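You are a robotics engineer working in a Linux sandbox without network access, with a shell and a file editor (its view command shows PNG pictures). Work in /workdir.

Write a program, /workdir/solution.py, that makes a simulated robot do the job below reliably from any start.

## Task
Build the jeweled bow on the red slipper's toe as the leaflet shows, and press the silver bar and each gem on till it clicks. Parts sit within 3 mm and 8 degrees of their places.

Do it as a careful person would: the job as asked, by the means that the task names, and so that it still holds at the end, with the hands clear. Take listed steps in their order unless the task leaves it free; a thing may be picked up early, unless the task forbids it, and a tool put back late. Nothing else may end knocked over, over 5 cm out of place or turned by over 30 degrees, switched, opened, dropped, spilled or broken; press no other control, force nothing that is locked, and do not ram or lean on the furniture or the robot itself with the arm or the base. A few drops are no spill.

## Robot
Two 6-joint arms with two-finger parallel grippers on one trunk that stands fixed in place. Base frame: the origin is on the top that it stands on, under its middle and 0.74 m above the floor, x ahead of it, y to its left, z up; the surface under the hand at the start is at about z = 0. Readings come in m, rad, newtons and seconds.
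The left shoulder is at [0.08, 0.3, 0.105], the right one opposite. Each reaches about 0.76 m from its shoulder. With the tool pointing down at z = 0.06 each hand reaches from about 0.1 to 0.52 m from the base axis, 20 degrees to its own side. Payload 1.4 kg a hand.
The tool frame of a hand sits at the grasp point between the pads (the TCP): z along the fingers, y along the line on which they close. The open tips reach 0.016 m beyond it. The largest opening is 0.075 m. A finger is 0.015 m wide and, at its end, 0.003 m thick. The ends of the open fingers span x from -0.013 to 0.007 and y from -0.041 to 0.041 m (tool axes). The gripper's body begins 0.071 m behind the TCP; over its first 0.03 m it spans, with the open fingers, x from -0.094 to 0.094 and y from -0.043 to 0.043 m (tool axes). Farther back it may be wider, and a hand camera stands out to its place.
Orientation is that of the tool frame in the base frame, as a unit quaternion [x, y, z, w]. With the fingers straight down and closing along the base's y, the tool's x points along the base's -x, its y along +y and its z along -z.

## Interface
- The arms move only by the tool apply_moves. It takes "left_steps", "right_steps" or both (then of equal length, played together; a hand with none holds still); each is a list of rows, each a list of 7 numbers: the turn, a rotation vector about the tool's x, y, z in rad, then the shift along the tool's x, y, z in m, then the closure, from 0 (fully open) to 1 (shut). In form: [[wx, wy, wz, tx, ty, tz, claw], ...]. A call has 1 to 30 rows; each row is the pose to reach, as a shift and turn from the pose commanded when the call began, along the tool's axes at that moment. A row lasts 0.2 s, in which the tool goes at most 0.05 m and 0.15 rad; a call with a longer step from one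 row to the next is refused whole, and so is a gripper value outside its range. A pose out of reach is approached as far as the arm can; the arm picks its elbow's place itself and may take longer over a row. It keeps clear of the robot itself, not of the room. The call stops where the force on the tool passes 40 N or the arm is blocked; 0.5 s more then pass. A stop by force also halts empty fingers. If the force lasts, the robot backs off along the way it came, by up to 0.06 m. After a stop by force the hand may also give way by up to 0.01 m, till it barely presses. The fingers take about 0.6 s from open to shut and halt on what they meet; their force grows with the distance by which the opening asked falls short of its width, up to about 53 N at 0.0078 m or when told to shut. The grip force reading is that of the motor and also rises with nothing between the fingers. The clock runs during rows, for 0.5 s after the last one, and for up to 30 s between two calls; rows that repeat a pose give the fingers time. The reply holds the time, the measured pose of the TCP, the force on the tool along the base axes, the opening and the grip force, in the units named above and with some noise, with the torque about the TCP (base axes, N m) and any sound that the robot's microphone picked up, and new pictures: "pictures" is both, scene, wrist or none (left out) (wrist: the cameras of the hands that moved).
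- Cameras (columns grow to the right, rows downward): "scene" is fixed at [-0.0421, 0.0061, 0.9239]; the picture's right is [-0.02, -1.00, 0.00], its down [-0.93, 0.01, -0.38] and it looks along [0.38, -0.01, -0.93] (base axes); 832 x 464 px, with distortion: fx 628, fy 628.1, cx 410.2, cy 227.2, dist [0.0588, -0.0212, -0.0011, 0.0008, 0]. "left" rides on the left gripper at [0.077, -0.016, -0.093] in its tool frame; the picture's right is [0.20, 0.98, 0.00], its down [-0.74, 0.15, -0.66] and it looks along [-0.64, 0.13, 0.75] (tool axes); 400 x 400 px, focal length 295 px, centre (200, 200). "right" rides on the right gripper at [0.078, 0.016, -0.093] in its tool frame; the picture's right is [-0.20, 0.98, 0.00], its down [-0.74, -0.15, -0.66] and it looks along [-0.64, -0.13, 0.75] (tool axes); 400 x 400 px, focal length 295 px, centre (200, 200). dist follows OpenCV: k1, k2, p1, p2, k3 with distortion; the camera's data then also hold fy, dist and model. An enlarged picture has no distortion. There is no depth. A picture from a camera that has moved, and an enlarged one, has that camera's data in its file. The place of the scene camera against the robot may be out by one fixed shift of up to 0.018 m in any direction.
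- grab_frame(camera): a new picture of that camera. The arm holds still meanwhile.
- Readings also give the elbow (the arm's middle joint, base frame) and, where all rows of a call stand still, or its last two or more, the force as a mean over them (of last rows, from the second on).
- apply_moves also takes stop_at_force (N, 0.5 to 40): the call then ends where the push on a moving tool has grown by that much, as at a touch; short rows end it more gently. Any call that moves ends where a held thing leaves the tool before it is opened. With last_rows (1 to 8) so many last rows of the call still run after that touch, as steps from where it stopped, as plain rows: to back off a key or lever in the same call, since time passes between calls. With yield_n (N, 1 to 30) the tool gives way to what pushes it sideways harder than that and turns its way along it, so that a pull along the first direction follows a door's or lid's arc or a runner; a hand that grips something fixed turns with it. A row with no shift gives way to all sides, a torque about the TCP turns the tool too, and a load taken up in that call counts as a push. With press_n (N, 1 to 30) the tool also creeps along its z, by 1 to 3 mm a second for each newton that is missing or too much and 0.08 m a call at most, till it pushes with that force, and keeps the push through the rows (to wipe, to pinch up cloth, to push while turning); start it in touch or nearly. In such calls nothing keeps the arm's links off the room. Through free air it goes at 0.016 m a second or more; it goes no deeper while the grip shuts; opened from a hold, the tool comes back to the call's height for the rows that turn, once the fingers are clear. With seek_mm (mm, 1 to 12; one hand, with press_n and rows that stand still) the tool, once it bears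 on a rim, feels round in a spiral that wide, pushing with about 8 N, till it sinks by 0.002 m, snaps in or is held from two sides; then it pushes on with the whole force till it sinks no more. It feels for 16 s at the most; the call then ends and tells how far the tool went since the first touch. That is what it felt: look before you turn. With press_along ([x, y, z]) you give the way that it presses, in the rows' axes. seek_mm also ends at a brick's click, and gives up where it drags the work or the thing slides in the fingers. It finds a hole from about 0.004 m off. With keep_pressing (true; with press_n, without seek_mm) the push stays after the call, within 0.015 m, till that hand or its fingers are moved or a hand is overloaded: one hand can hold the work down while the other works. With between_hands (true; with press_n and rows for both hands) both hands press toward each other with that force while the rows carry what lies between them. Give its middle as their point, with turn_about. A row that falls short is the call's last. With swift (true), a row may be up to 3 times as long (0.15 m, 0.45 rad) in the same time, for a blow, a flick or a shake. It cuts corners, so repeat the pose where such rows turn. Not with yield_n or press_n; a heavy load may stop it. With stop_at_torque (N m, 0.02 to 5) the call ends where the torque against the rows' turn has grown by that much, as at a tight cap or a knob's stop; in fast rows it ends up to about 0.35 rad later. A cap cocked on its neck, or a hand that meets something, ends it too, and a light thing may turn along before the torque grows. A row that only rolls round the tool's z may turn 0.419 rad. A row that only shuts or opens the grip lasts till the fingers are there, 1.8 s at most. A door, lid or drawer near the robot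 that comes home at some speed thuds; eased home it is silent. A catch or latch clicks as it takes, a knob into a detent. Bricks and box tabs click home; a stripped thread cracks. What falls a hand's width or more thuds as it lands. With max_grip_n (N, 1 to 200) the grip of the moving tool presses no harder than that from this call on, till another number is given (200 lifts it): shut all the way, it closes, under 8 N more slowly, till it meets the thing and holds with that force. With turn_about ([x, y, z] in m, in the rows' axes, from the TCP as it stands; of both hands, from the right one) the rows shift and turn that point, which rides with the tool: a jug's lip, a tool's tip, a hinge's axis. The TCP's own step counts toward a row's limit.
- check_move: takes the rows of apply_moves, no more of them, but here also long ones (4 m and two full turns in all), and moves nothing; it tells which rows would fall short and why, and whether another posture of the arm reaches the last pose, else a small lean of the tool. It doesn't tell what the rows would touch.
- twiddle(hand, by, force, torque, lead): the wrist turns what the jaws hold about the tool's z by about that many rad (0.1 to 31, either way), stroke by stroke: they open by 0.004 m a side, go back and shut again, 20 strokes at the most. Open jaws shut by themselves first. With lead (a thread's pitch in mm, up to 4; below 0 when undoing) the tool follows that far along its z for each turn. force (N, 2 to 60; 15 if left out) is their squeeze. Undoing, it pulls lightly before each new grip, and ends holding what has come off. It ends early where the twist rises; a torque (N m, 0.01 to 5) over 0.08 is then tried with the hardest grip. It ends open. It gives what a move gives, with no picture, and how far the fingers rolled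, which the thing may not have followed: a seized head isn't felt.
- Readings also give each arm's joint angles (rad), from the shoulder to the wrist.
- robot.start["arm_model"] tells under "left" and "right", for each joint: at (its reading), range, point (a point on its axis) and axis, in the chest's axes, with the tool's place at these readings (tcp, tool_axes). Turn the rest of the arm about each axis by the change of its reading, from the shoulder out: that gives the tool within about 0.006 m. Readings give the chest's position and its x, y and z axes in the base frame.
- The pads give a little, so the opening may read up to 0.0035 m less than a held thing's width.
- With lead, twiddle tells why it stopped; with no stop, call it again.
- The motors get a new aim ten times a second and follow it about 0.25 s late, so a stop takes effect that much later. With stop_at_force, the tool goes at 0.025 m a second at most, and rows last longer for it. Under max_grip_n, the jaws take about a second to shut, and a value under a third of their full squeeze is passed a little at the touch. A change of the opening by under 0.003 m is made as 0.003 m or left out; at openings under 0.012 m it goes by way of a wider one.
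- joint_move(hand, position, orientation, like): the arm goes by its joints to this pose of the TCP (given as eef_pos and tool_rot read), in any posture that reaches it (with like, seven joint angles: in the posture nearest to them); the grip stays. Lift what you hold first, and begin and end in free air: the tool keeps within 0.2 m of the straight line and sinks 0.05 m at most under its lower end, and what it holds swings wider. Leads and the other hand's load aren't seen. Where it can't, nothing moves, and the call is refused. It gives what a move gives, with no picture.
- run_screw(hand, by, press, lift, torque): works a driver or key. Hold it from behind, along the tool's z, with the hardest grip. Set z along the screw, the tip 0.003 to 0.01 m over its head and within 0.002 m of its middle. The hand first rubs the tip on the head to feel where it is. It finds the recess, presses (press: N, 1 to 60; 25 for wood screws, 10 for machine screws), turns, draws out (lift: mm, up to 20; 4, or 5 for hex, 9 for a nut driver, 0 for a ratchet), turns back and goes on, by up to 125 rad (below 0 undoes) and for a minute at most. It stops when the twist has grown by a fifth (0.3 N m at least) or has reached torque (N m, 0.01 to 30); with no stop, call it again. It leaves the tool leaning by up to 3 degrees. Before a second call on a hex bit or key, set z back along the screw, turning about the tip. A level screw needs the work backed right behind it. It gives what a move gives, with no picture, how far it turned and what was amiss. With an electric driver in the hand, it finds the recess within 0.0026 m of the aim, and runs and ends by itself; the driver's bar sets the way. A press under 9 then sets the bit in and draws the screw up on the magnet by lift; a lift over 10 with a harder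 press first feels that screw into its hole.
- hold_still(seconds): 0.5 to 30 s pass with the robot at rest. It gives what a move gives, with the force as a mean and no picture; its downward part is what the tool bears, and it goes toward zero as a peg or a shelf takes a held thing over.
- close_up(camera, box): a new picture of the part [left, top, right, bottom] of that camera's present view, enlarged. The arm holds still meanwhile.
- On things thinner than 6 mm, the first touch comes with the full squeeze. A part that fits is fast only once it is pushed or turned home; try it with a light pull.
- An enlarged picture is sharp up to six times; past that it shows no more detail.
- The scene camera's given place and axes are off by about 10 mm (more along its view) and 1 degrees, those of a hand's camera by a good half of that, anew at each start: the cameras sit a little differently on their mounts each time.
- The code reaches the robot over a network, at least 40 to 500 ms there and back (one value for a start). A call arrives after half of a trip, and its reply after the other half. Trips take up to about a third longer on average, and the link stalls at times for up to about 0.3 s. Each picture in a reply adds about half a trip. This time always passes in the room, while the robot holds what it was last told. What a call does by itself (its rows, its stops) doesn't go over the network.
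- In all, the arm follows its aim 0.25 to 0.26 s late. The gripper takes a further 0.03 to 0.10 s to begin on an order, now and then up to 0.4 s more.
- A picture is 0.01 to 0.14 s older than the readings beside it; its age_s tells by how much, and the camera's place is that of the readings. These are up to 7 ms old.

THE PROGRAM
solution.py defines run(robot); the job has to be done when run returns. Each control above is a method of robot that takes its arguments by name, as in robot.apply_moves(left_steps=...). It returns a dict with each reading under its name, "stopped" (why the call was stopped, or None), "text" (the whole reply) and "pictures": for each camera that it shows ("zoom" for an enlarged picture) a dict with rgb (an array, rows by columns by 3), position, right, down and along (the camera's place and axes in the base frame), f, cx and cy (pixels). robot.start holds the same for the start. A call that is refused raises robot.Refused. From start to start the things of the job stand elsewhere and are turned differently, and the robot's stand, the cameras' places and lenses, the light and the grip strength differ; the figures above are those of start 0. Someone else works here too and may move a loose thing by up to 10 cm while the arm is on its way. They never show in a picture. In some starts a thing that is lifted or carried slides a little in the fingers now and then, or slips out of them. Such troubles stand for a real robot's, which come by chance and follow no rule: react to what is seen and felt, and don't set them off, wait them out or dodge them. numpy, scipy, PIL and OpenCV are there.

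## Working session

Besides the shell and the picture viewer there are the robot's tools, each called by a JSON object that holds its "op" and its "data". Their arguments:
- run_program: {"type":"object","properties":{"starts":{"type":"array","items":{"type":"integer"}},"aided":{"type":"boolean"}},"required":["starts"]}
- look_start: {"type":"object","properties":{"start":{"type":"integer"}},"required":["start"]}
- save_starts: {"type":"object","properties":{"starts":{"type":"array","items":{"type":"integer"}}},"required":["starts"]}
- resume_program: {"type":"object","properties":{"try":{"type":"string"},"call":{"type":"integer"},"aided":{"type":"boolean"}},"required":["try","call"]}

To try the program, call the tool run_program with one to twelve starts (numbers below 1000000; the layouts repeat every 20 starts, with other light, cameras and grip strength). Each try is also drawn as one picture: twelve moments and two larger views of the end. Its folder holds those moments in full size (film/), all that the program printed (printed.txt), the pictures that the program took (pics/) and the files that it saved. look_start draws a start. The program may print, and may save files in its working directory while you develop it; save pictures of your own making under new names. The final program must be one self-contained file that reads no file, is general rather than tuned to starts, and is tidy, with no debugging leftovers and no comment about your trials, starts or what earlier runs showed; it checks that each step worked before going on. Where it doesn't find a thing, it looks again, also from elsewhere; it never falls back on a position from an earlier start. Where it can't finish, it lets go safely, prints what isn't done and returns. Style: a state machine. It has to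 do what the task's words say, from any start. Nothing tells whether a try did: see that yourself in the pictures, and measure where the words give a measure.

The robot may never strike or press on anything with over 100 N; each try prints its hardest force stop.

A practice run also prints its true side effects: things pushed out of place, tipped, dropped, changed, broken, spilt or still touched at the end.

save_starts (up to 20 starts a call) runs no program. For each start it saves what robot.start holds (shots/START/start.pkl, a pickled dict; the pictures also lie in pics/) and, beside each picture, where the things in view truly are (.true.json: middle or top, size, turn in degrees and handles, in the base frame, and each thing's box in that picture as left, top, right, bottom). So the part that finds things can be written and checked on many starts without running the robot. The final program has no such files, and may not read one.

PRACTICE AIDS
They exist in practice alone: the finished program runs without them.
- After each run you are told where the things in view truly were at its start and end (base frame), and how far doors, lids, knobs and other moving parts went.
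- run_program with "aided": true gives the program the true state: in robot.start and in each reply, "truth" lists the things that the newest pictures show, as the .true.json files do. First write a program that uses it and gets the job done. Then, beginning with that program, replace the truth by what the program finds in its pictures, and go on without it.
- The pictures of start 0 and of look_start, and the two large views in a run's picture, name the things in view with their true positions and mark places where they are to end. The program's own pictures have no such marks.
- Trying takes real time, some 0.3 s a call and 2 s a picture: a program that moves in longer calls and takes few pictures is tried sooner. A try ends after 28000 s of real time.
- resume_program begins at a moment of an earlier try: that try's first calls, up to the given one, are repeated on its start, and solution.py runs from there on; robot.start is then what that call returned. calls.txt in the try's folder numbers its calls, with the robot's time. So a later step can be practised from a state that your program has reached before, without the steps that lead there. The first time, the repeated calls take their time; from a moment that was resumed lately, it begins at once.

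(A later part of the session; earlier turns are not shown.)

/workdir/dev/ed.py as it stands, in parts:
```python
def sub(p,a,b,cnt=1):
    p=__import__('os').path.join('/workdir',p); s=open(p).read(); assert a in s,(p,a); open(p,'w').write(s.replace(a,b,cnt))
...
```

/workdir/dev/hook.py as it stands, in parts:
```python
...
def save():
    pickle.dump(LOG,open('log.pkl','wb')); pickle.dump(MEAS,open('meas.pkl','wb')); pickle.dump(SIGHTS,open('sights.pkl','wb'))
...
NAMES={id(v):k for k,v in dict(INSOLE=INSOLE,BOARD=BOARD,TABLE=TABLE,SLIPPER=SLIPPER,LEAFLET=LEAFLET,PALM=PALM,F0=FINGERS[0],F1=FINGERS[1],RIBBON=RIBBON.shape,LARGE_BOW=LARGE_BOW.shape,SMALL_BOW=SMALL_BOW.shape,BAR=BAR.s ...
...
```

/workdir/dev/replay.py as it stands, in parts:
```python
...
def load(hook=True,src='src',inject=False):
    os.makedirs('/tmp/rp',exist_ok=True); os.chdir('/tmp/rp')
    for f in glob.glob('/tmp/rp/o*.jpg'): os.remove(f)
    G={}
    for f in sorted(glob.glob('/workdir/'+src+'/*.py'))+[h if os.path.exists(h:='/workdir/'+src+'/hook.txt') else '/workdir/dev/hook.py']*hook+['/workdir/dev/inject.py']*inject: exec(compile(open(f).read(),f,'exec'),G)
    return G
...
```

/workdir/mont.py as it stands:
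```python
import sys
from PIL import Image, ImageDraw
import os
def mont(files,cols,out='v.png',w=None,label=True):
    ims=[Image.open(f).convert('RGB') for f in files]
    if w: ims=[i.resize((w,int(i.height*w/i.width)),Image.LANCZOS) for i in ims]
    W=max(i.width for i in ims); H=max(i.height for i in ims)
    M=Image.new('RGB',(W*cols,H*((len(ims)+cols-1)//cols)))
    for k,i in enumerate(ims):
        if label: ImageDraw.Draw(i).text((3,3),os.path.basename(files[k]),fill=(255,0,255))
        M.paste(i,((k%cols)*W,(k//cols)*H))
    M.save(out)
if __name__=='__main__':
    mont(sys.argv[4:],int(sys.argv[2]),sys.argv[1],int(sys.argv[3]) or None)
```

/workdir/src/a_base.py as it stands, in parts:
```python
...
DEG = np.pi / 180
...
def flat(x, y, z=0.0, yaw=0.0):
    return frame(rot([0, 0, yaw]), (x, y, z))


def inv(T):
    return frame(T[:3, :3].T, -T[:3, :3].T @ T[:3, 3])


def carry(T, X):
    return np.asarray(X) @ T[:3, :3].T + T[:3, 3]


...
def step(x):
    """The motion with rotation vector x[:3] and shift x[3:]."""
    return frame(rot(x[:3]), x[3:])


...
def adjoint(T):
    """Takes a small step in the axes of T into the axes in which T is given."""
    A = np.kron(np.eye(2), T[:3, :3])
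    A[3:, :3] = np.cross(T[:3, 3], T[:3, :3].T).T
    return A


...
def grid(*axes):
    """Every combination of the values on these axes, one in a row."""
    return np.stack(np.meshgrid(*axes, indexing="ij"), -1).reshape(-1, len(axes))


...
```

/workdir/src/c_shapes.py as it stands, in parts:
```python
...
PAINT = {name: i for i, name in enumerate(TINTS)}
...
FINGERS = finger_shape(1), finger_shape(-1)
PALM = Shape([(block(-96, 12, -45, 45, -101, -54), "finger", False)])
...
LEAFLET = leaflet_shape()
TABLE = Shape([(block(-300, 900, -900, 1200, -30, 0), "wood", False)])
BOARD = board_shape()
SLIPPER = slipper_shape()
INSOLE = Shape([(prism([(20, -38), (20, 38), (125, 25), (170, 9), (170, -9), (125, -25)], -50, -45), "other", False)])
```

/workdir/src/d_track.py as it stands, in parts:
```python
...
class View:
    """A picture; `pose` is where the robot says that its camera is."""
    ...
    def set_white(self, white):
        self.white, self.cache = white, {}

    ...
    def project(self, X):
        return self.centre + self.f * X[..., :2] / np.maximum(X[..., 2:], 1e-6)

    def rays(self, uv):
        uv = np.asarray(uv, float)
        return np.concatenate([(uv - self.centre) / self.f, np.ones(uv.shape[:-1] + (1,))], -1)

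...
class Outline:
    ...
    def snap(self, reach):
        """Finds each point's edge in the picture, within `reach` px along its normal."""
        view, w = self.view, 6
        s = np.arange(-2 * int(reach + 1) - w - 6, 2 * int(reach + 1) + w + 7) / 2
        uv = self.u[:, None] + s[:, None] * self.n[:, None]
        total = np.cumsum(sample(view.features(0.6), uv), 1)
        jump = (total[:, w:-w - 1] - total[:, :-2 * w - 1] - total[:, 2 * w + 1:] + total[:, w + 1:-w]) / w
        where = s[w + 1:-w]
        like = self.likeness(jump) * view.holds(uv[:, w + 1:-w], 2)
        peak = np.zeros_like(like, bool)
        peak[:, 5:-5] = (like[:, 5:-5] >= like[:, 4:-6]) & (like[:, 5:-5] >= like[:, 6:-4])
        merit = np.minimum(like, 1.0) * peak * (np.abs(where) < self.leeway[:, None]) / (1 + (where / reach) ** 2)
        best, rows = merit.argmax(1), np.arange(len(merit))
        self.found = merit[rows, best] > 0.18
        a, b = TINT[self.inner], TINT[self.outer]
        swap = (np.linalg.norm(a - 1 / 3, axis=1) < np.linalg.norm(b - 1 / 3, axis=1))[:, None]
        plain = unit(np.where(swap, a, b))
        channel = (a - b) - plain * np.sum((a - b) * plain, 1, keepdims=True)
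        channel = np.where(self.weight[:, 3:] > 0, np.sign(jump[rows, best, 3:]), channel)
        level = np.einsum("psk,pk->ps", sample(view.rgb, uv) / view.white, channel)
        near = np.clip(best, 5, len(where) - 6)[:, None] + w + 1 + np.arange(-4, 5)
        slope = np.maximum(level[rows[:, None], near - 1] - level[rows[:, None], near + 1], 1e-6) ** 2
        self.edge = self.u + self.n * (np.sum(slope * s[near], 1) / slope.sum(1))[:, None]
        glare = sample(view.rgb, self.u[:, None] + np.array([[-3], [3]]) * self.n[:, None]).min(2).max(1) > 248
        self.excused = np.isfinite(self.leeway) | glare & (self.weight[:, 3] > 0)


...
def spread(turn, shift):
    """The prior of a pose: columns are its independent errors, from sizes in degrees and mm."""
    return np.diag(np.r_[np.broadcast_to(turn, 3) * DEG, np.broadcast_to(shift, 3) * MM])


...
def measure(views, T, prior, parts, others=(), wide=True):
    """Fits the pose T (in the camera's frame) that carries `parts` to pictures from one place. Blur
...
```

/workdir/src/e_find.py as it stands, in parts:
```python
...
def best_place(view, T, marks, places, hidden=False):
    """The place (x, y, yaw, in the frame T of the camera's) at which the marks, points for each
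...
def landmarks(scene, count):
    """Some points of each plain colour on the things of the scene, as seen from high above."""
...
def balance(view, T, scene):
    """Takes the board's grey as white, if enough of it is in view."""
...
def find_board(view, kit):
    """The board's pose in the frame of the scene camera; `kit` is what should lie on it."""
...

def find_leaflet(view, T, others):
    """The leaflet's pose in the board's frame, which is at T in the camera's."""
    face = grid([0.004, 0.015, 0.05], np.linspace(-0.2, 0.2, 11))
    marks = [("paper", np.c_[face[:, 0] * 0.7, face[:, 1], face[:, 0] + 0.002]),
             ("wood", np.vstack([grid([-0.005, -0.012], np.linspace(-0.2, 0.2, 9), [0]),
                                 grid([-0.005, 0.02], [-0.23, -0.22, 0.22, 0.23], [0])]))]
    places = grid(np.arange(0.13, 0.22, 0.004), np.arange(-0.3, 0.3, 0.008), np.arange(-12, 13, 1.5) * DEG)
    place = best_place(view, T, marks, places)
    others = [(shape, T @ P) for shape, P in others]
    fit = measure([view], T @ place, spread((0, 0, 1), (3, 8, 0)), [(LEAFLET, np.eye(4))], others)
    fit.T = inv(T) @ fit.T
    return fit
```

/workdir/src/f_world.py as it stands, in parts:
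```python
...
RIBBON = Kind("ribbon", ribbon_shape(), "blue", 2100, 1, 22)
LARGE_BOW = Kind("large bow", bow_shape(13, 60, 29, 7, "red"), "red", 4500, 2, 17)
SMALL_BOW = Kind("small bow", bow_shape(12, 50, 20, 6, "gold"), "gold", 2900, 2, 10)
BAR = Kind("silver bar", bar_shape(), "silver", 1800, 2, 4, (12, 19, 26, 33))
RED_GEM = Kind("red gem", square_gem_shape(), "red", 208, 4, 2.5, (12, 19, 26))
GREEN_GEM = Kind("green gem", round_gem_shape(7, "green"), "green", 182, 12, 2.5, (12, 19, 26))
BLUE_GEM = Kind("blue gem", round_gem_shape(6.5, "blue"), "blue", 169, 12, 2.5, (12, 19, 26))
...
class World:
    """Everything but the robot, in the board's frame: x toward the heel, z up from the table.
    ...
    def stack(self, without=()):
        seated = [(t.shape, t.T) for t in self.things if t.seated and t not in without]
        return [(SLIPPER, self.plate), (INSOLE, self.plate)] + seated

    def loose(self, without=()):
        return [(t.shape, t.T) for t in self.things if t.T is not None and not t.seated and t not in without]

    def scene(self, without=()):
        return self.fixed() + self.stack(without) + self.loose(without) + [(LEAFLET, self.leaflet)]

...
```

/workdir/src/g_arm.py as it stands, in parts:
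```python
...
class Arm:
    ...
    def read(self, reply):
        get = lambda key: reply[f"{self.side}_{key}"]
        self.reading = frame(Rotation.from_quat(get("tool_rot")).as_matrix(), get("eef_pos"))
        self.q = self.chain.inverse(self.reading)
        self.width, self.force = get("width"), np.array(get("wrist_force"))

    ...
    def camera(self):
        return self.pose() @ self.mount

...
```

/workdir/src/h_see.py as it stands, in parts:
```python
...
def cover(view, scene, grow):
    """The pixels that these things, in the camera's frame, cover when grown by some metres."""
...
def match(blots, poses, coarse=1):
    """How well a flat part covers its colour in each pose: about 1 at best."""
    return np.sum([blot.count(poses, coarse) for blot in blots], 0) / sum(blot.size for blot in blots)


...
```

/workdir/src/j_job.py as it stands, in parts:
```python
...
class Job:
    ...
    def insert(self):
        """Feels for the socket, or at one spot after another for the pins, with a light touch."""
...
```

```bash
cd /workdir && ls runs/028_start419 | head -20; ls runs/028_start419/pics | head -10; cat runs/028_start419/pics/*001*.json 2>/dev/null | head -40; cat dev/hook.py | head -120
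```

```text
calls.txt
film
film.png
log.pkl
meas.pkl
o001_look.jpg
o002_look.jpg
o003_look.jpg
o004_look.jpg
o005_look.jpg
o006_look.jpg
o007_look.jpg
o008_look.jpg
o009_look.jpg
o010_look.jpg
o011_look.jpg
o012_look.jpg
o013_look.jpg
o014_look.jpg
o015_look.jpg
000_left.json
000_left.png
000_right.json
000_right.png
000_scene.json
000_scene.png
001_zoom.json
001_zoom.png
005_zoom.json
005_zoom.png
{"position": [-0.8913, 2.3299, 1.1135], "right": [-0.8702, -0.4928, 0.0], "down": [-0.1868, 0.3298, -0.9254], "along": [0.456, -0.8052, -0.379], "f": 628.6, "cx": 411.0, "cy": 225.3, "age_s": 0.113}
# ---- dev hooks
import pickle, time, sys, traceback
from PIL import Image
np.set_printoptions(precision=2,suppress=True,linewidth=200)
LOG=[]; COUNT=[0]; OUT=open('trace.txt','w'); JOB=[None]; TRUTH={}; NCALL=[0]; NOW=[0]; NPIC=[0]
def say(*a):
    print(*a,file=OUT,flush=True)
def pose(x,y,z,yaw=0,lean=0,roll=0):
    return flat(x,y,z,yaw*DEG)@frame(DOWN)@step([roll*DEG,lean*DEG,0,0,0,0])
def vec(T):
    x=unstep(T); return np.r_[x[3:]*1e3,x[:3]/DEG]
def dv(A,B):
    return np.r_[(A[:3,3]-B[:3,3])*1e3,rotvec(A[:3,:3]@B[:3,:3].T)/DEG]
def save():
    pickle.dump(LOG,open('log.pkl','wb')); pickle.dump(MEAS,open('meas.pkl','wb')); pickle.dump(SIGHTS,open('sights.pkl','wb'))
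def overlay(fit,tag):
    ims=[]
    for l in fit.outlines:
        im=cv2.resize(np.clip(l.view.rgb,0,255).astype(np.uint8),None,fx=1.5,fy=1.5,interpolation=cv2.INTER_CUBIC)
        for p,g in zip(l.edge-l.n*l.miss[:,None],l.good): cv2.circle(im,tuple(np.round((p+.5)*1.5-.5).astype(int)),1,(0,255,0) if g else (255,0,255),-1)
        ims.append(im)
    COUNT[0]+=1; keep_measure(tag)
    if not ims: ims=[np.clip(LAST[1][0][0].rgb,0,255).astype(np.uint8)]
    Image.fromarray(np.hstack(ims)).save('o%03d_%s.jpg'%(COUNT[0],tag),quality=85)
    return COUNT[0]
_measure=measure
LAST=[None]
def measure(*a,**k):
    f=_measure(*a,**k); LAST[0]=f; LAST[1:]=[a,k,f.T.copy()]; return f
NAMES={id(v):k for k,v in dict(INSOLE=INSOLE,BOARD=BOARD,TABLE=TABLE,SLIPPER=SLIPPER,LEAFLET=LEAFLET,PALM=PALM,F0=FINGERS[0],F1=FINGERS[1],RIBBON=RIBBON.shape,LARGE_BOW=LARGE_BOW.shape,SMALL_BOW=SMALL_BOW.shape,BAR=BAR.shape,RED_GEM=RED_GEM.shape,GREEN_GEM=GREEN_GEM.shape,BLUE_GEM=BLUE_GEM.shape).items()}
MEAS={}; SIGHTS=[]
def keep_measure(tag):
    a,k,out=LAST[1:]; nm=lambda L:[(NAMES[id(s)],T) for s,T in L]
    MEAS[COUNT[0]]=dict(tag=tag,views=[dict(rgb=v.rgb.astype(np.uint8),f=v.f,centre=v.centre,white=v.white) for v in a[0]],T=a[1],prior=a[2],parts=nm(a[3]),others=nm(a[4]) if len(a)>4 else [],k=k,out=out,
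        cams={x.side:x.camera() for x in JOB[0].arms},things=[(t.T,t.sure,t.seated) for t in JOB[0].world.things],plate=JOB[0].world.plate,leaflet=JOB[0].world.leaflet)
_look=Arm.look
def look(self,*a,**k):
    before=self.pose(); v=_look(self,*a,**k); f=LAST[0]; after=self.pose()
    say('   look o%03d %s %.2f %d'%(overlay(f,'look'),self.side,f.share,f.points),'moved',dv(after,before),'' if v.located else 'NOT LOCATED')
    return v
Arm.look=look
_see_thing=see_thing
_hunt_part=hunt_part; HUNT=[0]
def hunt_part(*a):
    t=time.process_time(); T=_hunt_part(*a); th=a[2]; say('   hunt',len(th.sights),'%.2f'%match(th.sights,T[None])[0],carry(T,th.shape.middle)*1e3,'z',T[:3,2],'%.1fs'%(time.process_time()-t)); return T
_hunt_bar=hunt_bar
def hunt_bar(*a):
    HUNT[0]=1; t=time.process_time(); T=_hunt_bar(*a); HUNT[0]=0; say('   hunt bar',vec(T),'%.1fs'%(time.process_time()-t)); return T
def see_thing(arm,view,thing,*a,**k):
    f=_see_thing(arm,view,thing,*a,**k)
    if HUNT[0]: return f
    say('   thing o%03d %s %.2f %d'%(overlay(f,'thing'),thing.kind.name,f.share,f.points),'moved',dv(f.T,thing.T),'at',carry(f.T,thing.shape.middle)*1e3,'tilt %.0f yaw %.0f'%(tilt_of(f.T)/DEG,yaw_of(f.T)/DEG)); return f
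_see_held=see_held
def see_held(arm,*a,**k):
    f=_see_held(arm,*a,**k); say('   held o%03d %.2f %d'%(overlay(f,'held'),f.share,f.points),'moved',dv(f.T,arm.grip),'at',f.T[:3,3]*1e3); return f
_see_stack=see_stack
def see_stack(arm,*a,**k):
    f=_see_stack(arm,*a,**k); say('   stack o%03d %.2f %d'%(overlay(f,'stack'),f.share,f.points),'plate',vec(f.T)[[0,1,5]]); return f
_gem_pose=gem_pose
def gem_pose(world,gem,sights):
    SIGHTS.append(dict(n=NCALL[0],kind=gem.kind.name,T=gem.T,sights=[(dict(f=s.view.f,centre=s.view.centre,rgb=s.view.rgb.astype(np.uint8),white=s.view.white),s.T,s.reach) for s in sights[-1:]]))
    T,miss,lead=_gem_pose(world,gem,sights); say('   gem_pose',gem.kind.name,len(sights),'mid',carry(T,gem.shape.middle)*1e3,'tilt %.0f'%(tilt_of(T)/DEG),'az %.0f'%(np.arctan2(T[1,2],T[0,2])/DEG),'miss %.2f lead %.2f'%(miss,lead)); return T,miss,lead
_plan_move=plan_move
def plan_move(world,arms,thing,seat):
    t=time.process_time(); p=_plan_move(world,arms,thing,seat); T=thing.T@p.grasp.T
    say('   plan %s cost %.1f'%(p.arm.side,p.cost),'tool x',T[:3,0],'z',T[:3,2],'open %.0f'%(p.grasp.opening*1e3),'seat x %s'%(seat@p.turn@p.grasp.T)[:3,0] if p.rest is None else 'rest %s tilt %.0f'%(p.rest[:3,3]*1e3,tilt_of(p.rest)/DEG),'%.1fs'%(time.process_time()-t)); return p
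def _wrap_move(name):
    f=getattr(Arm,name)
    def g(self,T,*a,**k):
        r=f(self,T,*a,**k); say('   %s #%d %s to'%(name,NCALL[0],self.side[0]),T[:3,3]*1e3,'off',dv(self.pose(),T),'F',self.force,'w %.1f'%(self.width*1e3),r['stopped'] or ''); return r
    setattr(Arm,name,g)
for _n in ('travel','line','settle'): _wrap_move(_n)
_play=Arm.play; PRESSING=[None]
def play(self,*a,**k):
    r=_play(self,*a,**k)
    if PRESSING[0] is not None: say('     push #%d'%NCALL[0],dv(self.pose(),PRESSING[0]),'F',self.force,'w %.1f'%(self.width*1e3),r['stopped'] or '',r.get('heard') or '')
    elif r.get('heard') or r['stopped']: say('   #%d HEARD'%NCALL[0],r.get('heard'),'STOPPED',r['stopped'],'w %.1f'%(self.width*1e3))
    return r
Arm.play=play
_press=Arm.press
def press(self,*a):
    PRESSING[0]=self.pose()
    try: return _press(self,*a)
    finally: PRESSING[0]=None
Arm.press=press
_feel=Arm.feel
def feel(self,T,X):
    _feel(self,T,X); say('   feel #%d'%NCALL[0],dv(self.pose(),T),'F',self.force)
Arm.feel=feel
_notice=Job.notice
def notice(self,*a,**k):
    before=[t.T is None for t in self.world.things]; _notice(self,*a,**k)
    for t,b in zip(self.world.things,before):
        if b and t.T is not None: say('   noticed',t.kind.name,t.middle()*1e3)
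Job.notice=notice
class Spy:
    def __init__(self,robot): self._r=robot; self.start=robot.start; self.Refused=robot.Refused
    def __getattr__(self,name):
        f=getattr(self._r,name)
        def g(**k):
            NCALL[0]+=1
            r=f(**k); e=dict(call=name,args=k,n=NCALL[0],reply={a:b for a,b in r.items() if a!='pictures'})
            J=JOB[0]; NOW[0]=r.get('t',NOW[0]); NPIC[0]+=len(r.get('pictures') or {})
            if J and J.arms: e['aim']={a.side:a.aim for a in J.arms}
            LOG.append(e)
            if r.get('pictures'): e['pictures']={c:dict(p,rgb=cv2.imencode('.png',np.asarray(p['rgb'],np.uint8)[...,::-1],[cv2.IMWRITE_PNG_COMPRESSION,1])[1].tobytes()) for c,p in r['pictures'].items()}
            if 'short' in r.get('text',''): say('   #%d SHORT'%NCALL[0],[l for l in r['text'].split('\n') if 'short' in l])
            return r
        return g
def _wrap_state(name):
    f=getattr(Job,name)
    def g(self,*a,**k):
        if name not in('choose','advance'): say('%s step %d #%d t %.0f'%(name.upper(),self.step,NCALL[0],NOW[0]))
        try: return f(self,*a,**k)
        except Exception as e:
            say('  !!',repr(e))
            if not isinstance(e,Trouble): say(traceback.format_exc())
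            raise
    g.__name__=name
```

{"op": "look_start", "data": {"start": 419}}

```text
t: 0.0
left_eef_pos: [0.397, 0.2955, 0.1127]
left_tool_rot: [-0.001, 1.0, -0.003, -0.008]
left_wrist_force: [-1.2, -0.7, -0.9]
left_wrist_torque: [0.02, 0.0, -0.02]
left_width: 0.0749
left_grip_force: 0.0
left_joint angles: [0.009, 0.44, 0.0, 1.337, 1.379, 1.566, 0.01]
left_elbow: [0.192, 0.2991, 0.3441]
right_eef_pos: [0.3983, -0.2955, 0.1192]
right_tool_rot: [0.002, 1.0, 0.004, -0.013]
right_wrist_force: [0.6, 0.7, -1.2]
right_wrist_torque: [-0.01, 0.0, 0.0]
right_width: 0.0749
right_grip_force: 0.0
right_joint angles: [0.009, 0.459, 0.0, 1.286, 1.422, 1.562, 0.012]
right_elbow: [0.1972, -0.2992, 0.342]
chest position: [0.0, -0.0002, 0.1049]
chest axes: [[1.0, 0.0, 0.0], [0.0, 1.0, 0.0], [0.0, 0.0, 1.0]]
pictures: runs/035_start419/pics/000_scene.png, runs/035_start419/pics/000_right.png, runs/035_start419/pics/000_left.png
```

```bash
cd /workdir && python3 mont.py a.png 2 832 runs/028_start419/pics/001_zoom.png runs/028_start419/pics/005_zoom.png runs/035_start419/pics/000_left.png runs/035_start419/pics/000_right.png; python3 -c "
from PIL import Image
for f in ['001_zoom','005_zoom']: print(Image.open('runs/028_start419/pics/%s.png'%f).size)"; cat runs/028_start419/pics/005_zoom.json; head -8 runs/028_start419/calls.txt
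```

```text
(832, 461)
(832, 461)
{"position": [-0.8913, 2.3299, 1.1135], "right": [-0.8702, -0.4928, 0.0], "down": [-0.1868, 0.3298, -0.9254], "along": [0.456, -0.8052, -0.379], "f": 2990.2, "cx": 547.3, "cy": 41.1, "age_s": 0.081}1 0.2 s close_up
2 4.5 s apply_moves
3 6.7 s apply_moves
4 7.1 s close_up
5 9.0 s apply_moves
6 11.1 s apply_moves
7 13.6 s apply_moves
8 19.6 s apply_moves
```

View /workdir/a.png

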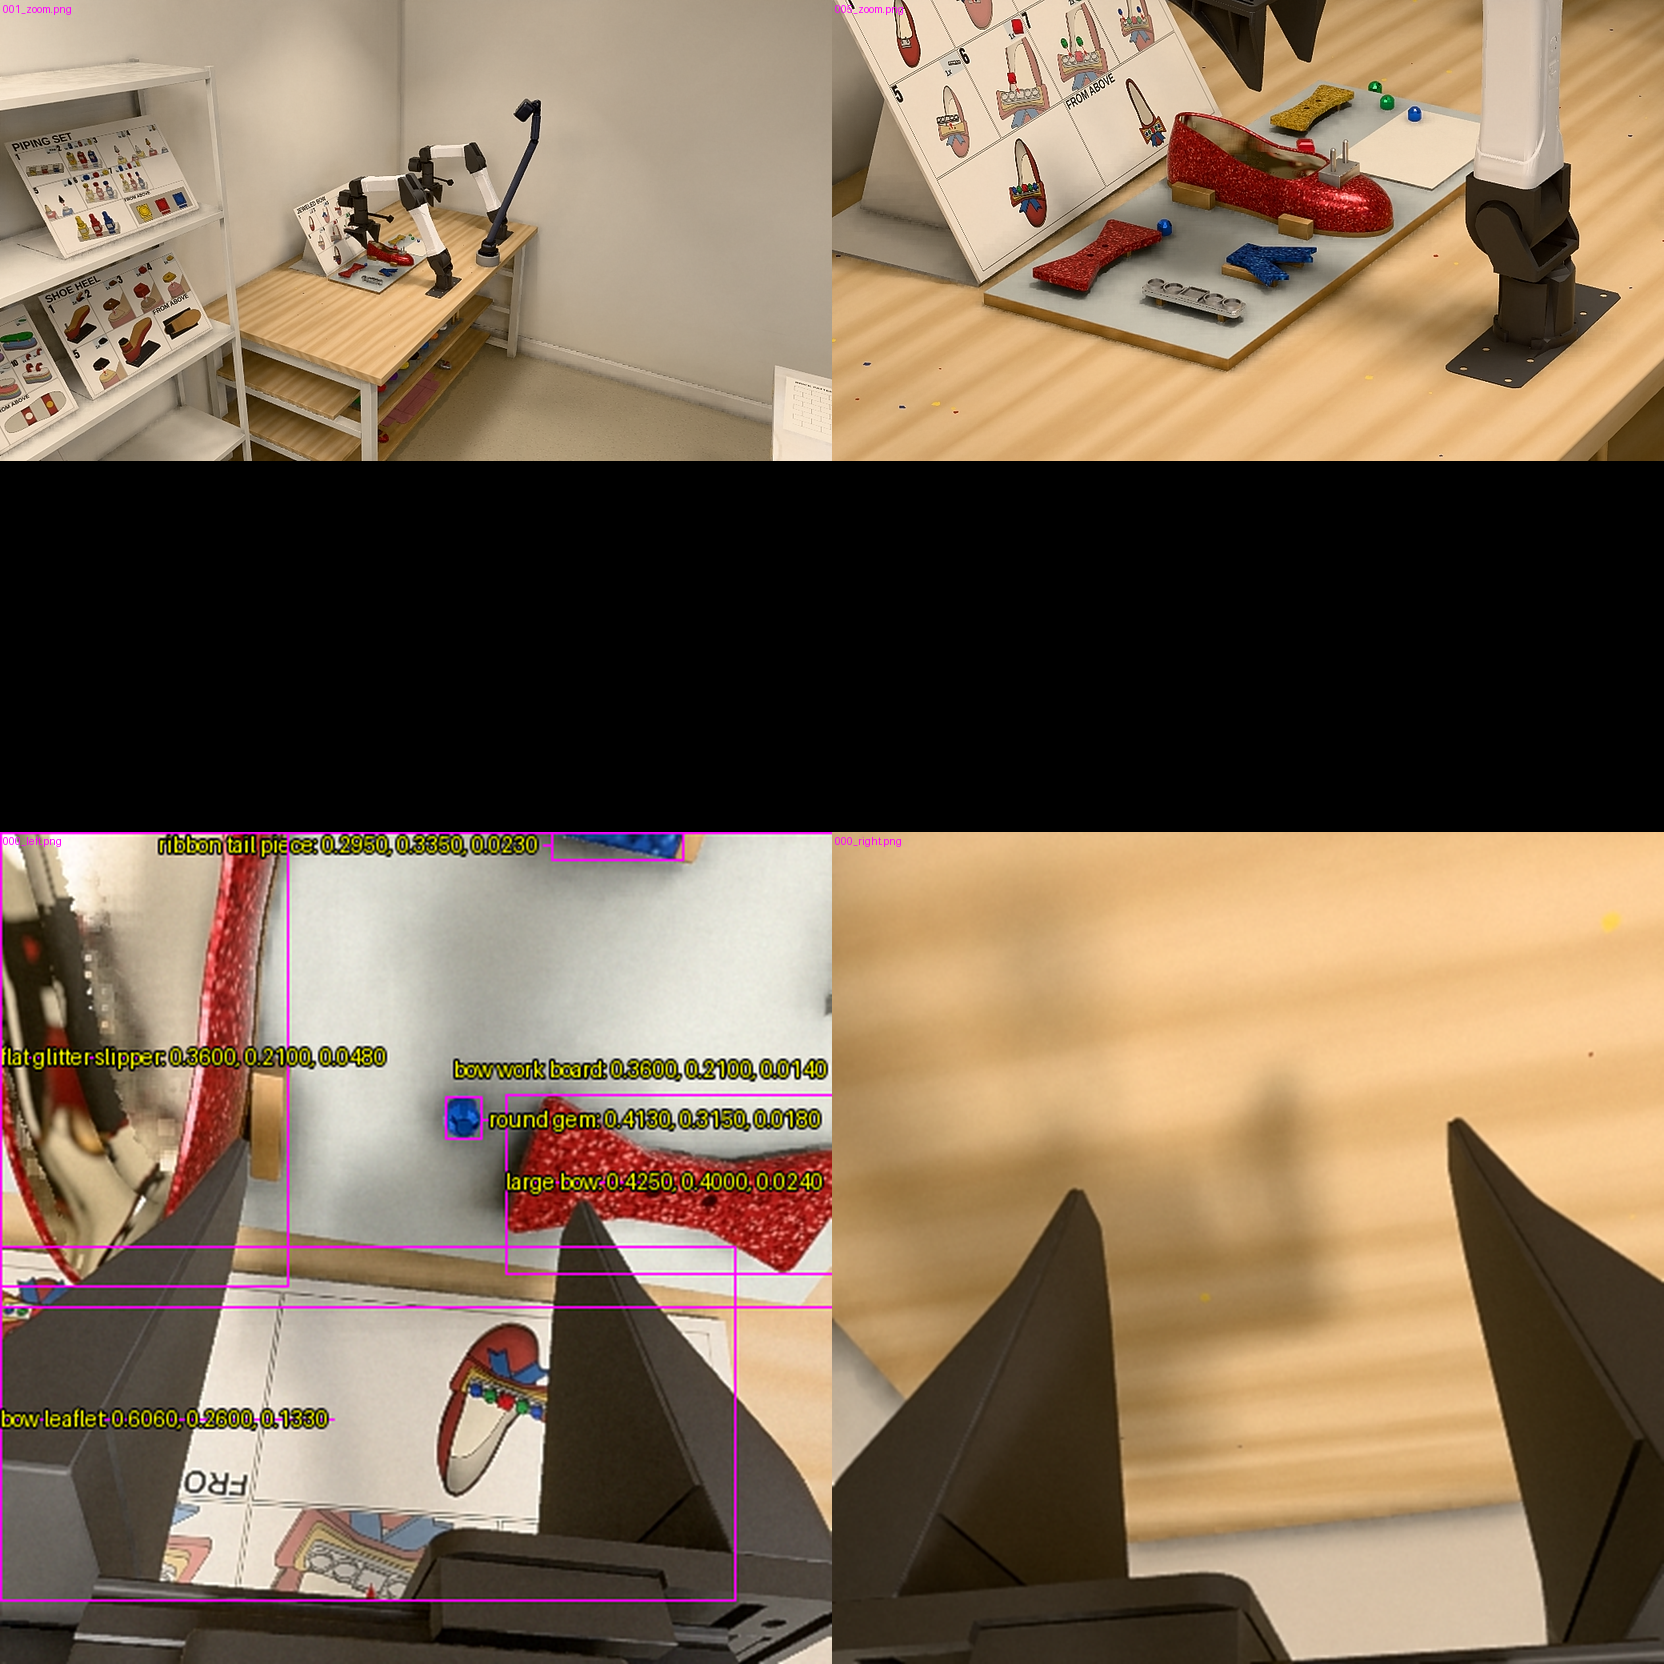

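```bash
cd /workdir && sort -k3 -n -r /tmp/c.txt | head -14; echo; sort -k5 -n /tmp/c.txt | head -6; cat dev/ed.py; cat dev/replay.py | head -60
```

```text
1019 d 2.10 el 28 az  117 px/cm 3.0 err [-1 -8 27] yaw -0.1 sh 0.87 218 leaf [  3 116] -1 radial BAD
1002 d 1.63 el 22 az  140 px/cm 3.9 err [20 15 11] yaw 0.8 sh 0.72 171 leaf [ 3 -7] 0 radial 
1027 d 1.60 el 27 az  120 px/cm 3.9 err [-7 24 31] yaw 0.6 sh 0.89 223 leaf [-2 50] 0 radial 
1092 d 1.48 el 66 az -164 px/cm 4.2 err [  5 -21  -2] yaw -0.3 sh 0.90 225 leaf [2 0] -0 radial 
1049 d 1.45 el 69 az  171 px/cm 4.3 err [  6   3 -20] yaw 0.8 sh 0.87 218 leaf [ 2 -1] -0 radial 
1110 d 1.37 el 72 az  147 px/cm 4.6 err [-10  12 -12] yaw -0.4 sh 0.84 210 leaf [2 0] -0 radial 
1103 d 1.31 el 38 az  132 px/cm 4.8 err [-14  -5   2] yaw -0.2 sh 0.80 200 leaf [ 0 -7] -0 radial 
1109 d 1.22 el 24 az  119 px/cm 5.2 err [-6 13 -7] yaw -0.4 sh 0.91 227 leaf [ 1 52] -0 radial 
1073 d 1.21 el 25 az  131 px/cm 5.2 err [ 5  8 13] yaw 0.2 sh 0.78 193 leaf [-2 -8] 0 radial 
1099 d 1.20 el 21 az  131 px/cm 5.2 err [-14   6  23] yaw 0.3 sh 0.77 191 leaf [6 2] 7 radial 
1013 d 1.20 el 24 az  129 px/cm 5.2 err [-6 13 -6] yaw -0.0 sh 0.78 194 leaf [-1 -7] 0 radial 
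1059 d 1.19 el 28 az  114 px/cm 5.3 err [ -8 -15  22] yaw -0.3 sh 0.90 226 leaf [  2 111] -0 radial BAD
1076 d 1.18 el 65 az -138 px/cm 5.3 err [ 1 18 -4] yaw -0.5 sh 0.90 226 leaf [0 0] 0 radial 
1116 d 1.17 el 50 az -127 px/cm 5.3 err [-18  12  29] yaw -0.3 sh 0.91 228 leaf [0 0] 0 radial 

1099 d 1.20 el 21 az  131 px/cm 5.2 err [-14   6  23] yaw 0.3 sh 0.77 191 leaf [6 2] 7 radial 
1002 d 1.63 el 22 az  140 px/cm 3.9 err [20 15 11] yaw 0.8 sh 0.72 171 leaf [ 3 -7] 0 radial 
1022 d 0.81 el 23 az  115 px/cm 7.8 err [-24   2  10] yaw -0.6 sh 0.91 225 leaf [ 2 92] -1 radial BAD
1034 d 0.86 el 23 az  133 px/cm 7.3 err [-19  11   6] yaw -0.6 sh 0.84 207 leaf [  8 -31] 5 radial 
1013 d 1.20 el 24 az  129 px/cm 5.2 err [-6 13 -6] yaw -0.0 sh 0.78 194 leaf [-1 -7] 0 radial 
1028 d 0.90 el 24 az  137 px/cm 7.0 err [ 0 -6  2] yaw 0.3 sh 0.77 190 leaf [ 1 -4] -0 radial 
def sub(p,a,b,cnt=1):
    p=__import__('os').path.join('/workdir',p); s=open(p).read(); assert a in s,(p,a); open(p,'w').write(s.replace(a,b,cnt))
def cut(p,a,b,new):
    p=__import__('os').path.join('/workdir',p); s=open(p).read(); i=s.index(a); j=s.index(b,i) if b else len(s); open(p,'w').write(s[:i]+new+s[j:])
# replay a logged run offline with the present sources:  from replay import *; J=replay(dir, upto)
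import pickle,glob,json,os,sys,re
import numpy as np
from PIL import Image
class Stop(BaseException): pass
class Fake:
    class Refused(Exception): pass
    def __init__(s,d,upto):
        s.log=pickle.load(open(d+'/log.pkl','rb')); s.n=0; s.upto=upto
        st=d+'/start.pkl' if os.path.exists(d+'/start.pkl') else '/workdir/shots/%s/start.pkl'%d.split('start')[-1]
        s.start=pickle.load(open(st,'rb'))
        s.pics=[f for f in sorted(glob.glob(d+'/pics/*.png')) if not os.path.basename(f).startswith('000')]
    def __getattr__(s,name):
        def g(**k):
            if s.n>=min(s.upto,len(s.log)): raise Stop()
            e=s.log[s.n]; s.n+=1
            if e['call']!=name: print('DIVERGED at',s.n,e['call'],name); raise Stop()
            r=dict(e['reply']); a=e['args']
            if 'pictures' in e: r['pictures']={c:dict(p,rgb=np.array(Image.open(__import__('io').BytesIO(p['rgb'])))) for c,p in e['pictures'].items()}
            elif name in('close_up','grab_frame') or a.get('pictures'):
                f=s.pics.pop(0); p=json.load(open(f[:-3]+'json')); p['rgb']=np.array(Image.open(f).convert('RGB'))
                r['pictures']={os.path.basename(f)[4:-4]:p}
            return r
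        return g
def load(hook=True,src='src',inject=False):
    os.makedirs('/tmp/rp',exist_ok=True); os.chdir('/tmp/rp')
    for f in glob.glob('/tmp/rp/o*.jpg'): os.remove(f)
    G={}
    for f in sorted(glob.glob('/workdir/'+src+'/*.py'))+[h if os.path.exists(h:='/workdir/'+src+'/hook.txt') else '/workdir/dev/hook.py']*hook+['/workdir/dev/inject.py']*inject: exec(compile(open(f).read(),f,'exec'),G)
    return G
def replay(d,upto,G,stop_on_trouble=False,states=None):
    d=os.path.join('/workdir',d); r=Fake(d,upto); J=G['Job'](G['Spy'](r) if 'Spy' in G else r)
    if 'JOB' in G: G['JOB'][0]=J
    if 'RNG' in G: G['RNG'][0]=np.random.default_rng(__import__('zlib').crc32(np.asarray(r.start['pictures']['scene']['rgb']).tobytes()))
    if stop_on_trouble:
        def rec(): raise Stop()
        J.recover=rec
    try: J.run()
    except Stop: pass
    return J
```

```bash
cd /workdir && cat > /tmp/e.py <<'EOF'
exec(open('/workdir/dev/ed.py').read())
sub('src/d_track.py',"self.excused = np.isfinite(self.leeway) | glare & (self.weight[:, 3] > 0)",
 "self.excused = np.isfinite(self.leeway) | glare & (self.weight[:, 3] > 0) | (self.inner == PAINT[\"pad\"])")
sub('src/e_find.py',"def find_leaflet(",'''def follow_board(view, T, prior, scene, hand):
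    """The board's pose near T in the frame of a hand's camera. The whole scene leads to it; the board
    and the table, which come first in it, settle it."""
    balance(view, T, scene + [(shape, inv(T) @ P) for shape, P in hand])
    T = measure([view], T, prior, scene, hand).T
    return measure([view], T, prior, scene[:2], [(shape, T @ P) for shape, P in scene[2:]] + hand, wide=False)


def find_leaflet(''')
EOF
python3 /tmp/e.py
cat > dev/t32.py <<'EOF'
# first looks with injected offsets: true / false locks and their shares
import sys; sys.path.insert(0,'/workdir/dev')
from replay import *
G=load(hook=True); globals().update({k:v for k,v in G.items() if not k.startswith('__')})
np.set_printoptions(precision=2,suppress=True,linewidth=200)
SHP={n:o for o in [INSOLE,BOARD,TABLE,SLIPPER,LEAFLET,PALM,*FINGERS]+[k.shape for k in (RIBBON,LARGE_BOW,SMALL_BOW,BAR,RED_GEM,GREEN_GEM,BLUE_GEM)] for n in [NAMES[id(o)]]}
import io
def cases():
    f='/tmp/first.pkl'
    if os.path.exists(f): return pickle.load(open(f,'rb'))
    out=[]
    for d in sorted(glob.glob('/workdir/runs/02[5678]_start*')):
        if '419' in d or not os.path.exists(d+'/meas.pkl'): continue
        M=pickle.load(open(d+'/meas.pkl','rb')); n={'left':0,'right':0}; L=pickle.load(open(d+'/log.pkl','rb'))
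        p=L[0]['pictures']['zoom']; sv=View(dict(p,rgb=np.array(Image.open(io.BytesIO(p['rgb']))))); w=World(); find_board(sv,[(BOARD,np.eye(4))]+w.stack()+w.loose())
        for l in open(d+'/trace.txt'):
            m=re.match(r'   look o(\d+) (\w+) ([\d.]+) (\d+)',l)
            if not m or n[m[2]]>=2: continue
            n[m[2]]+=1
            if float(m[3])<.56: continue
            out.append((d[-12:],m[1],m[2],n[m[2]],sv.white,M[int(m[1])]))
    pickle.dump(out,open(f,'wb')); return out
def setup(c):
    e=c[-1]; x=e['views'][0]
    v=View(dict(rgb=x['rgb'],f=x['f'],cx=x['centre'][0]+.5,cy=x['centre'][1]+.5,right=[1,0,0],down=[0,1,0],along=[0,0,1],position=[0,0,0])); v.set_white(c[4])
    w=World(); w.plate=e['plate']; w.leaflet=e['leaflet']
    for t,(T,sure,seated) in zip(w.things,e['things']): t.T,t.seated=T,seated
    return v,w,[(SHP[a],T) for a,T in e['others'] if a in('F0','F1','PALM')],e
def miss(v,e,T):
    X=carry(inv(e['out']),v.rays([[200,120],[80,60],[320,60]])*.26); return np.linalg.norm(v.project(carry(T,X))-[[200,120],[80,60],[320,60]],axis=1).max()
if __name__=='__main__':
    rng=np.random.default_rng(int(sys.argv[1])); R=[]
    for c in cases()[int(sys.argv[1])::2]:
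        v,w,hand,e=setup(c); cam=inv(e['out']); prior=adjoint(cam)@spread(2.5,6); prior=np.c_[prior,spread(0,40)[:,3:5]]*1.3
        row=[]
        t=follow_board(v,e['out'],prior*.2,w.scene(),hand); row+=[t.share,t.points,miss(v,e,t.T)]
        off=rng.normal(0,.05,2); T=step(np.r_[rng.normal(0,2*DEG,3),rng.normal(0,.004,3)])@e['out']@flat(*off)
        v.set_white(c[4]); a=follow_board(v,T,prior,w.scene(),hand); row+=[a.share,a.points,miss(v,e,a.T)]
        v.set_white(c[4]); P=best_place(v,T,landmarks(w.scene()[:-1],150),grid(*[np.arange(-0.2,0.2,0.008)]*2,[0]),cover(v,hand,0.003))
        b=follow_board(v,T@P,prior*.6,w.scene(),hand); row+=[b.share,b.points,miss(v,e,b.T)]
        R.append(row+[np.linalg.norm(off)*1e3,c[3],c[2]=='left'])
    np.save('/tmp/t32_%s.npy'%sys.argv[1],R)
EOF
rm -f /tmp/first.pkl; time OMP_NUM_THREADS=1 python3 -c "
import sys; sys.path.insert(0,'/workdir/dev'); import t32; print(len(t32.cases()))"
time (OMP_NUM_THREADS=1 python3 dev/t32.py 0 & OMP_NUM_THREADS=1 python3 dev/t32.py 1; wait)
cat > /tmp/s.py <<'EOF'
import numpy as np
np.set_printoptions(precision=2,suppress=True,linewidth=200)
R=np.vstack([np.load('/tmp/t32_%d.npy'%k) for k in (0,1)]); print(len(R))
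print('true',np.sort(R[:,0])[:20], 'pts',np.sort(R[:,1])[:8])
for n,k in (('plain',3),('colour',6)):
    ok=R[:,k+2]<8; print(n,'ok',ok.mean(),'true shares',np.sort(R[ok,k])[:10]); f=R[~ok]; f=f[np.argsort(-f[:,k])][:12]; print(f[:,[k,k+1,k+2,9,10,11]])
best=np.where((R[:,6]>R[:,3])[:,None],R[:,6:9],R[:,3:6]); ok=best[:,2]<8; print('best',ok.mean()); print(best[~ok])
EOF
python3 /tmp/s.py
```

```text
98
98
true [0.79 0.79 0.89 0.92 0.92 0.92 0.93 0.94 0.94 0.94 0.94 0.94 0.94 0.95 0.95 0.95 0.95 0.95 0.95 0.95] pts [145. 148. 148. 157. 172. 186. 187. 188.]
plain ok 0.9693877551020408 true shares [0.78 0.89 0.92 0.92 0.92 0.94 0.94 0.94 0.94 0.94]
[[  0.52 119.   133.63 143.85   2.     1.  ]
 [  0.21  25.   226.43 197.8    2.     0.  ]
 [  0.09  22.   214.87 165.22   2.     1.  ]]
colour ok 0.9489795918367347 true shares [0.79 0.79 0.92 0.92 0.92 0.93 0.93 0.94 0.94 0.94]
[[  0.83 208.    29.77  70.51   2.     0.  ]
 [  0.19  32.   229.5   38.39   1.     1.  ]
 [  0.19  17.   216.87  43.65   2.     0.  ]
 [  0.17  29.   126.23  58.82   1.     0.  ]
 [  0.     0.   178.17  14.76   2.     0.  ]]
best 1.0
[]
real	1m4.640s
user	0m50.905s
sys	0m13.206s

real	0m52.592s
user	1m41.178s
sys	0m1.739s
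```

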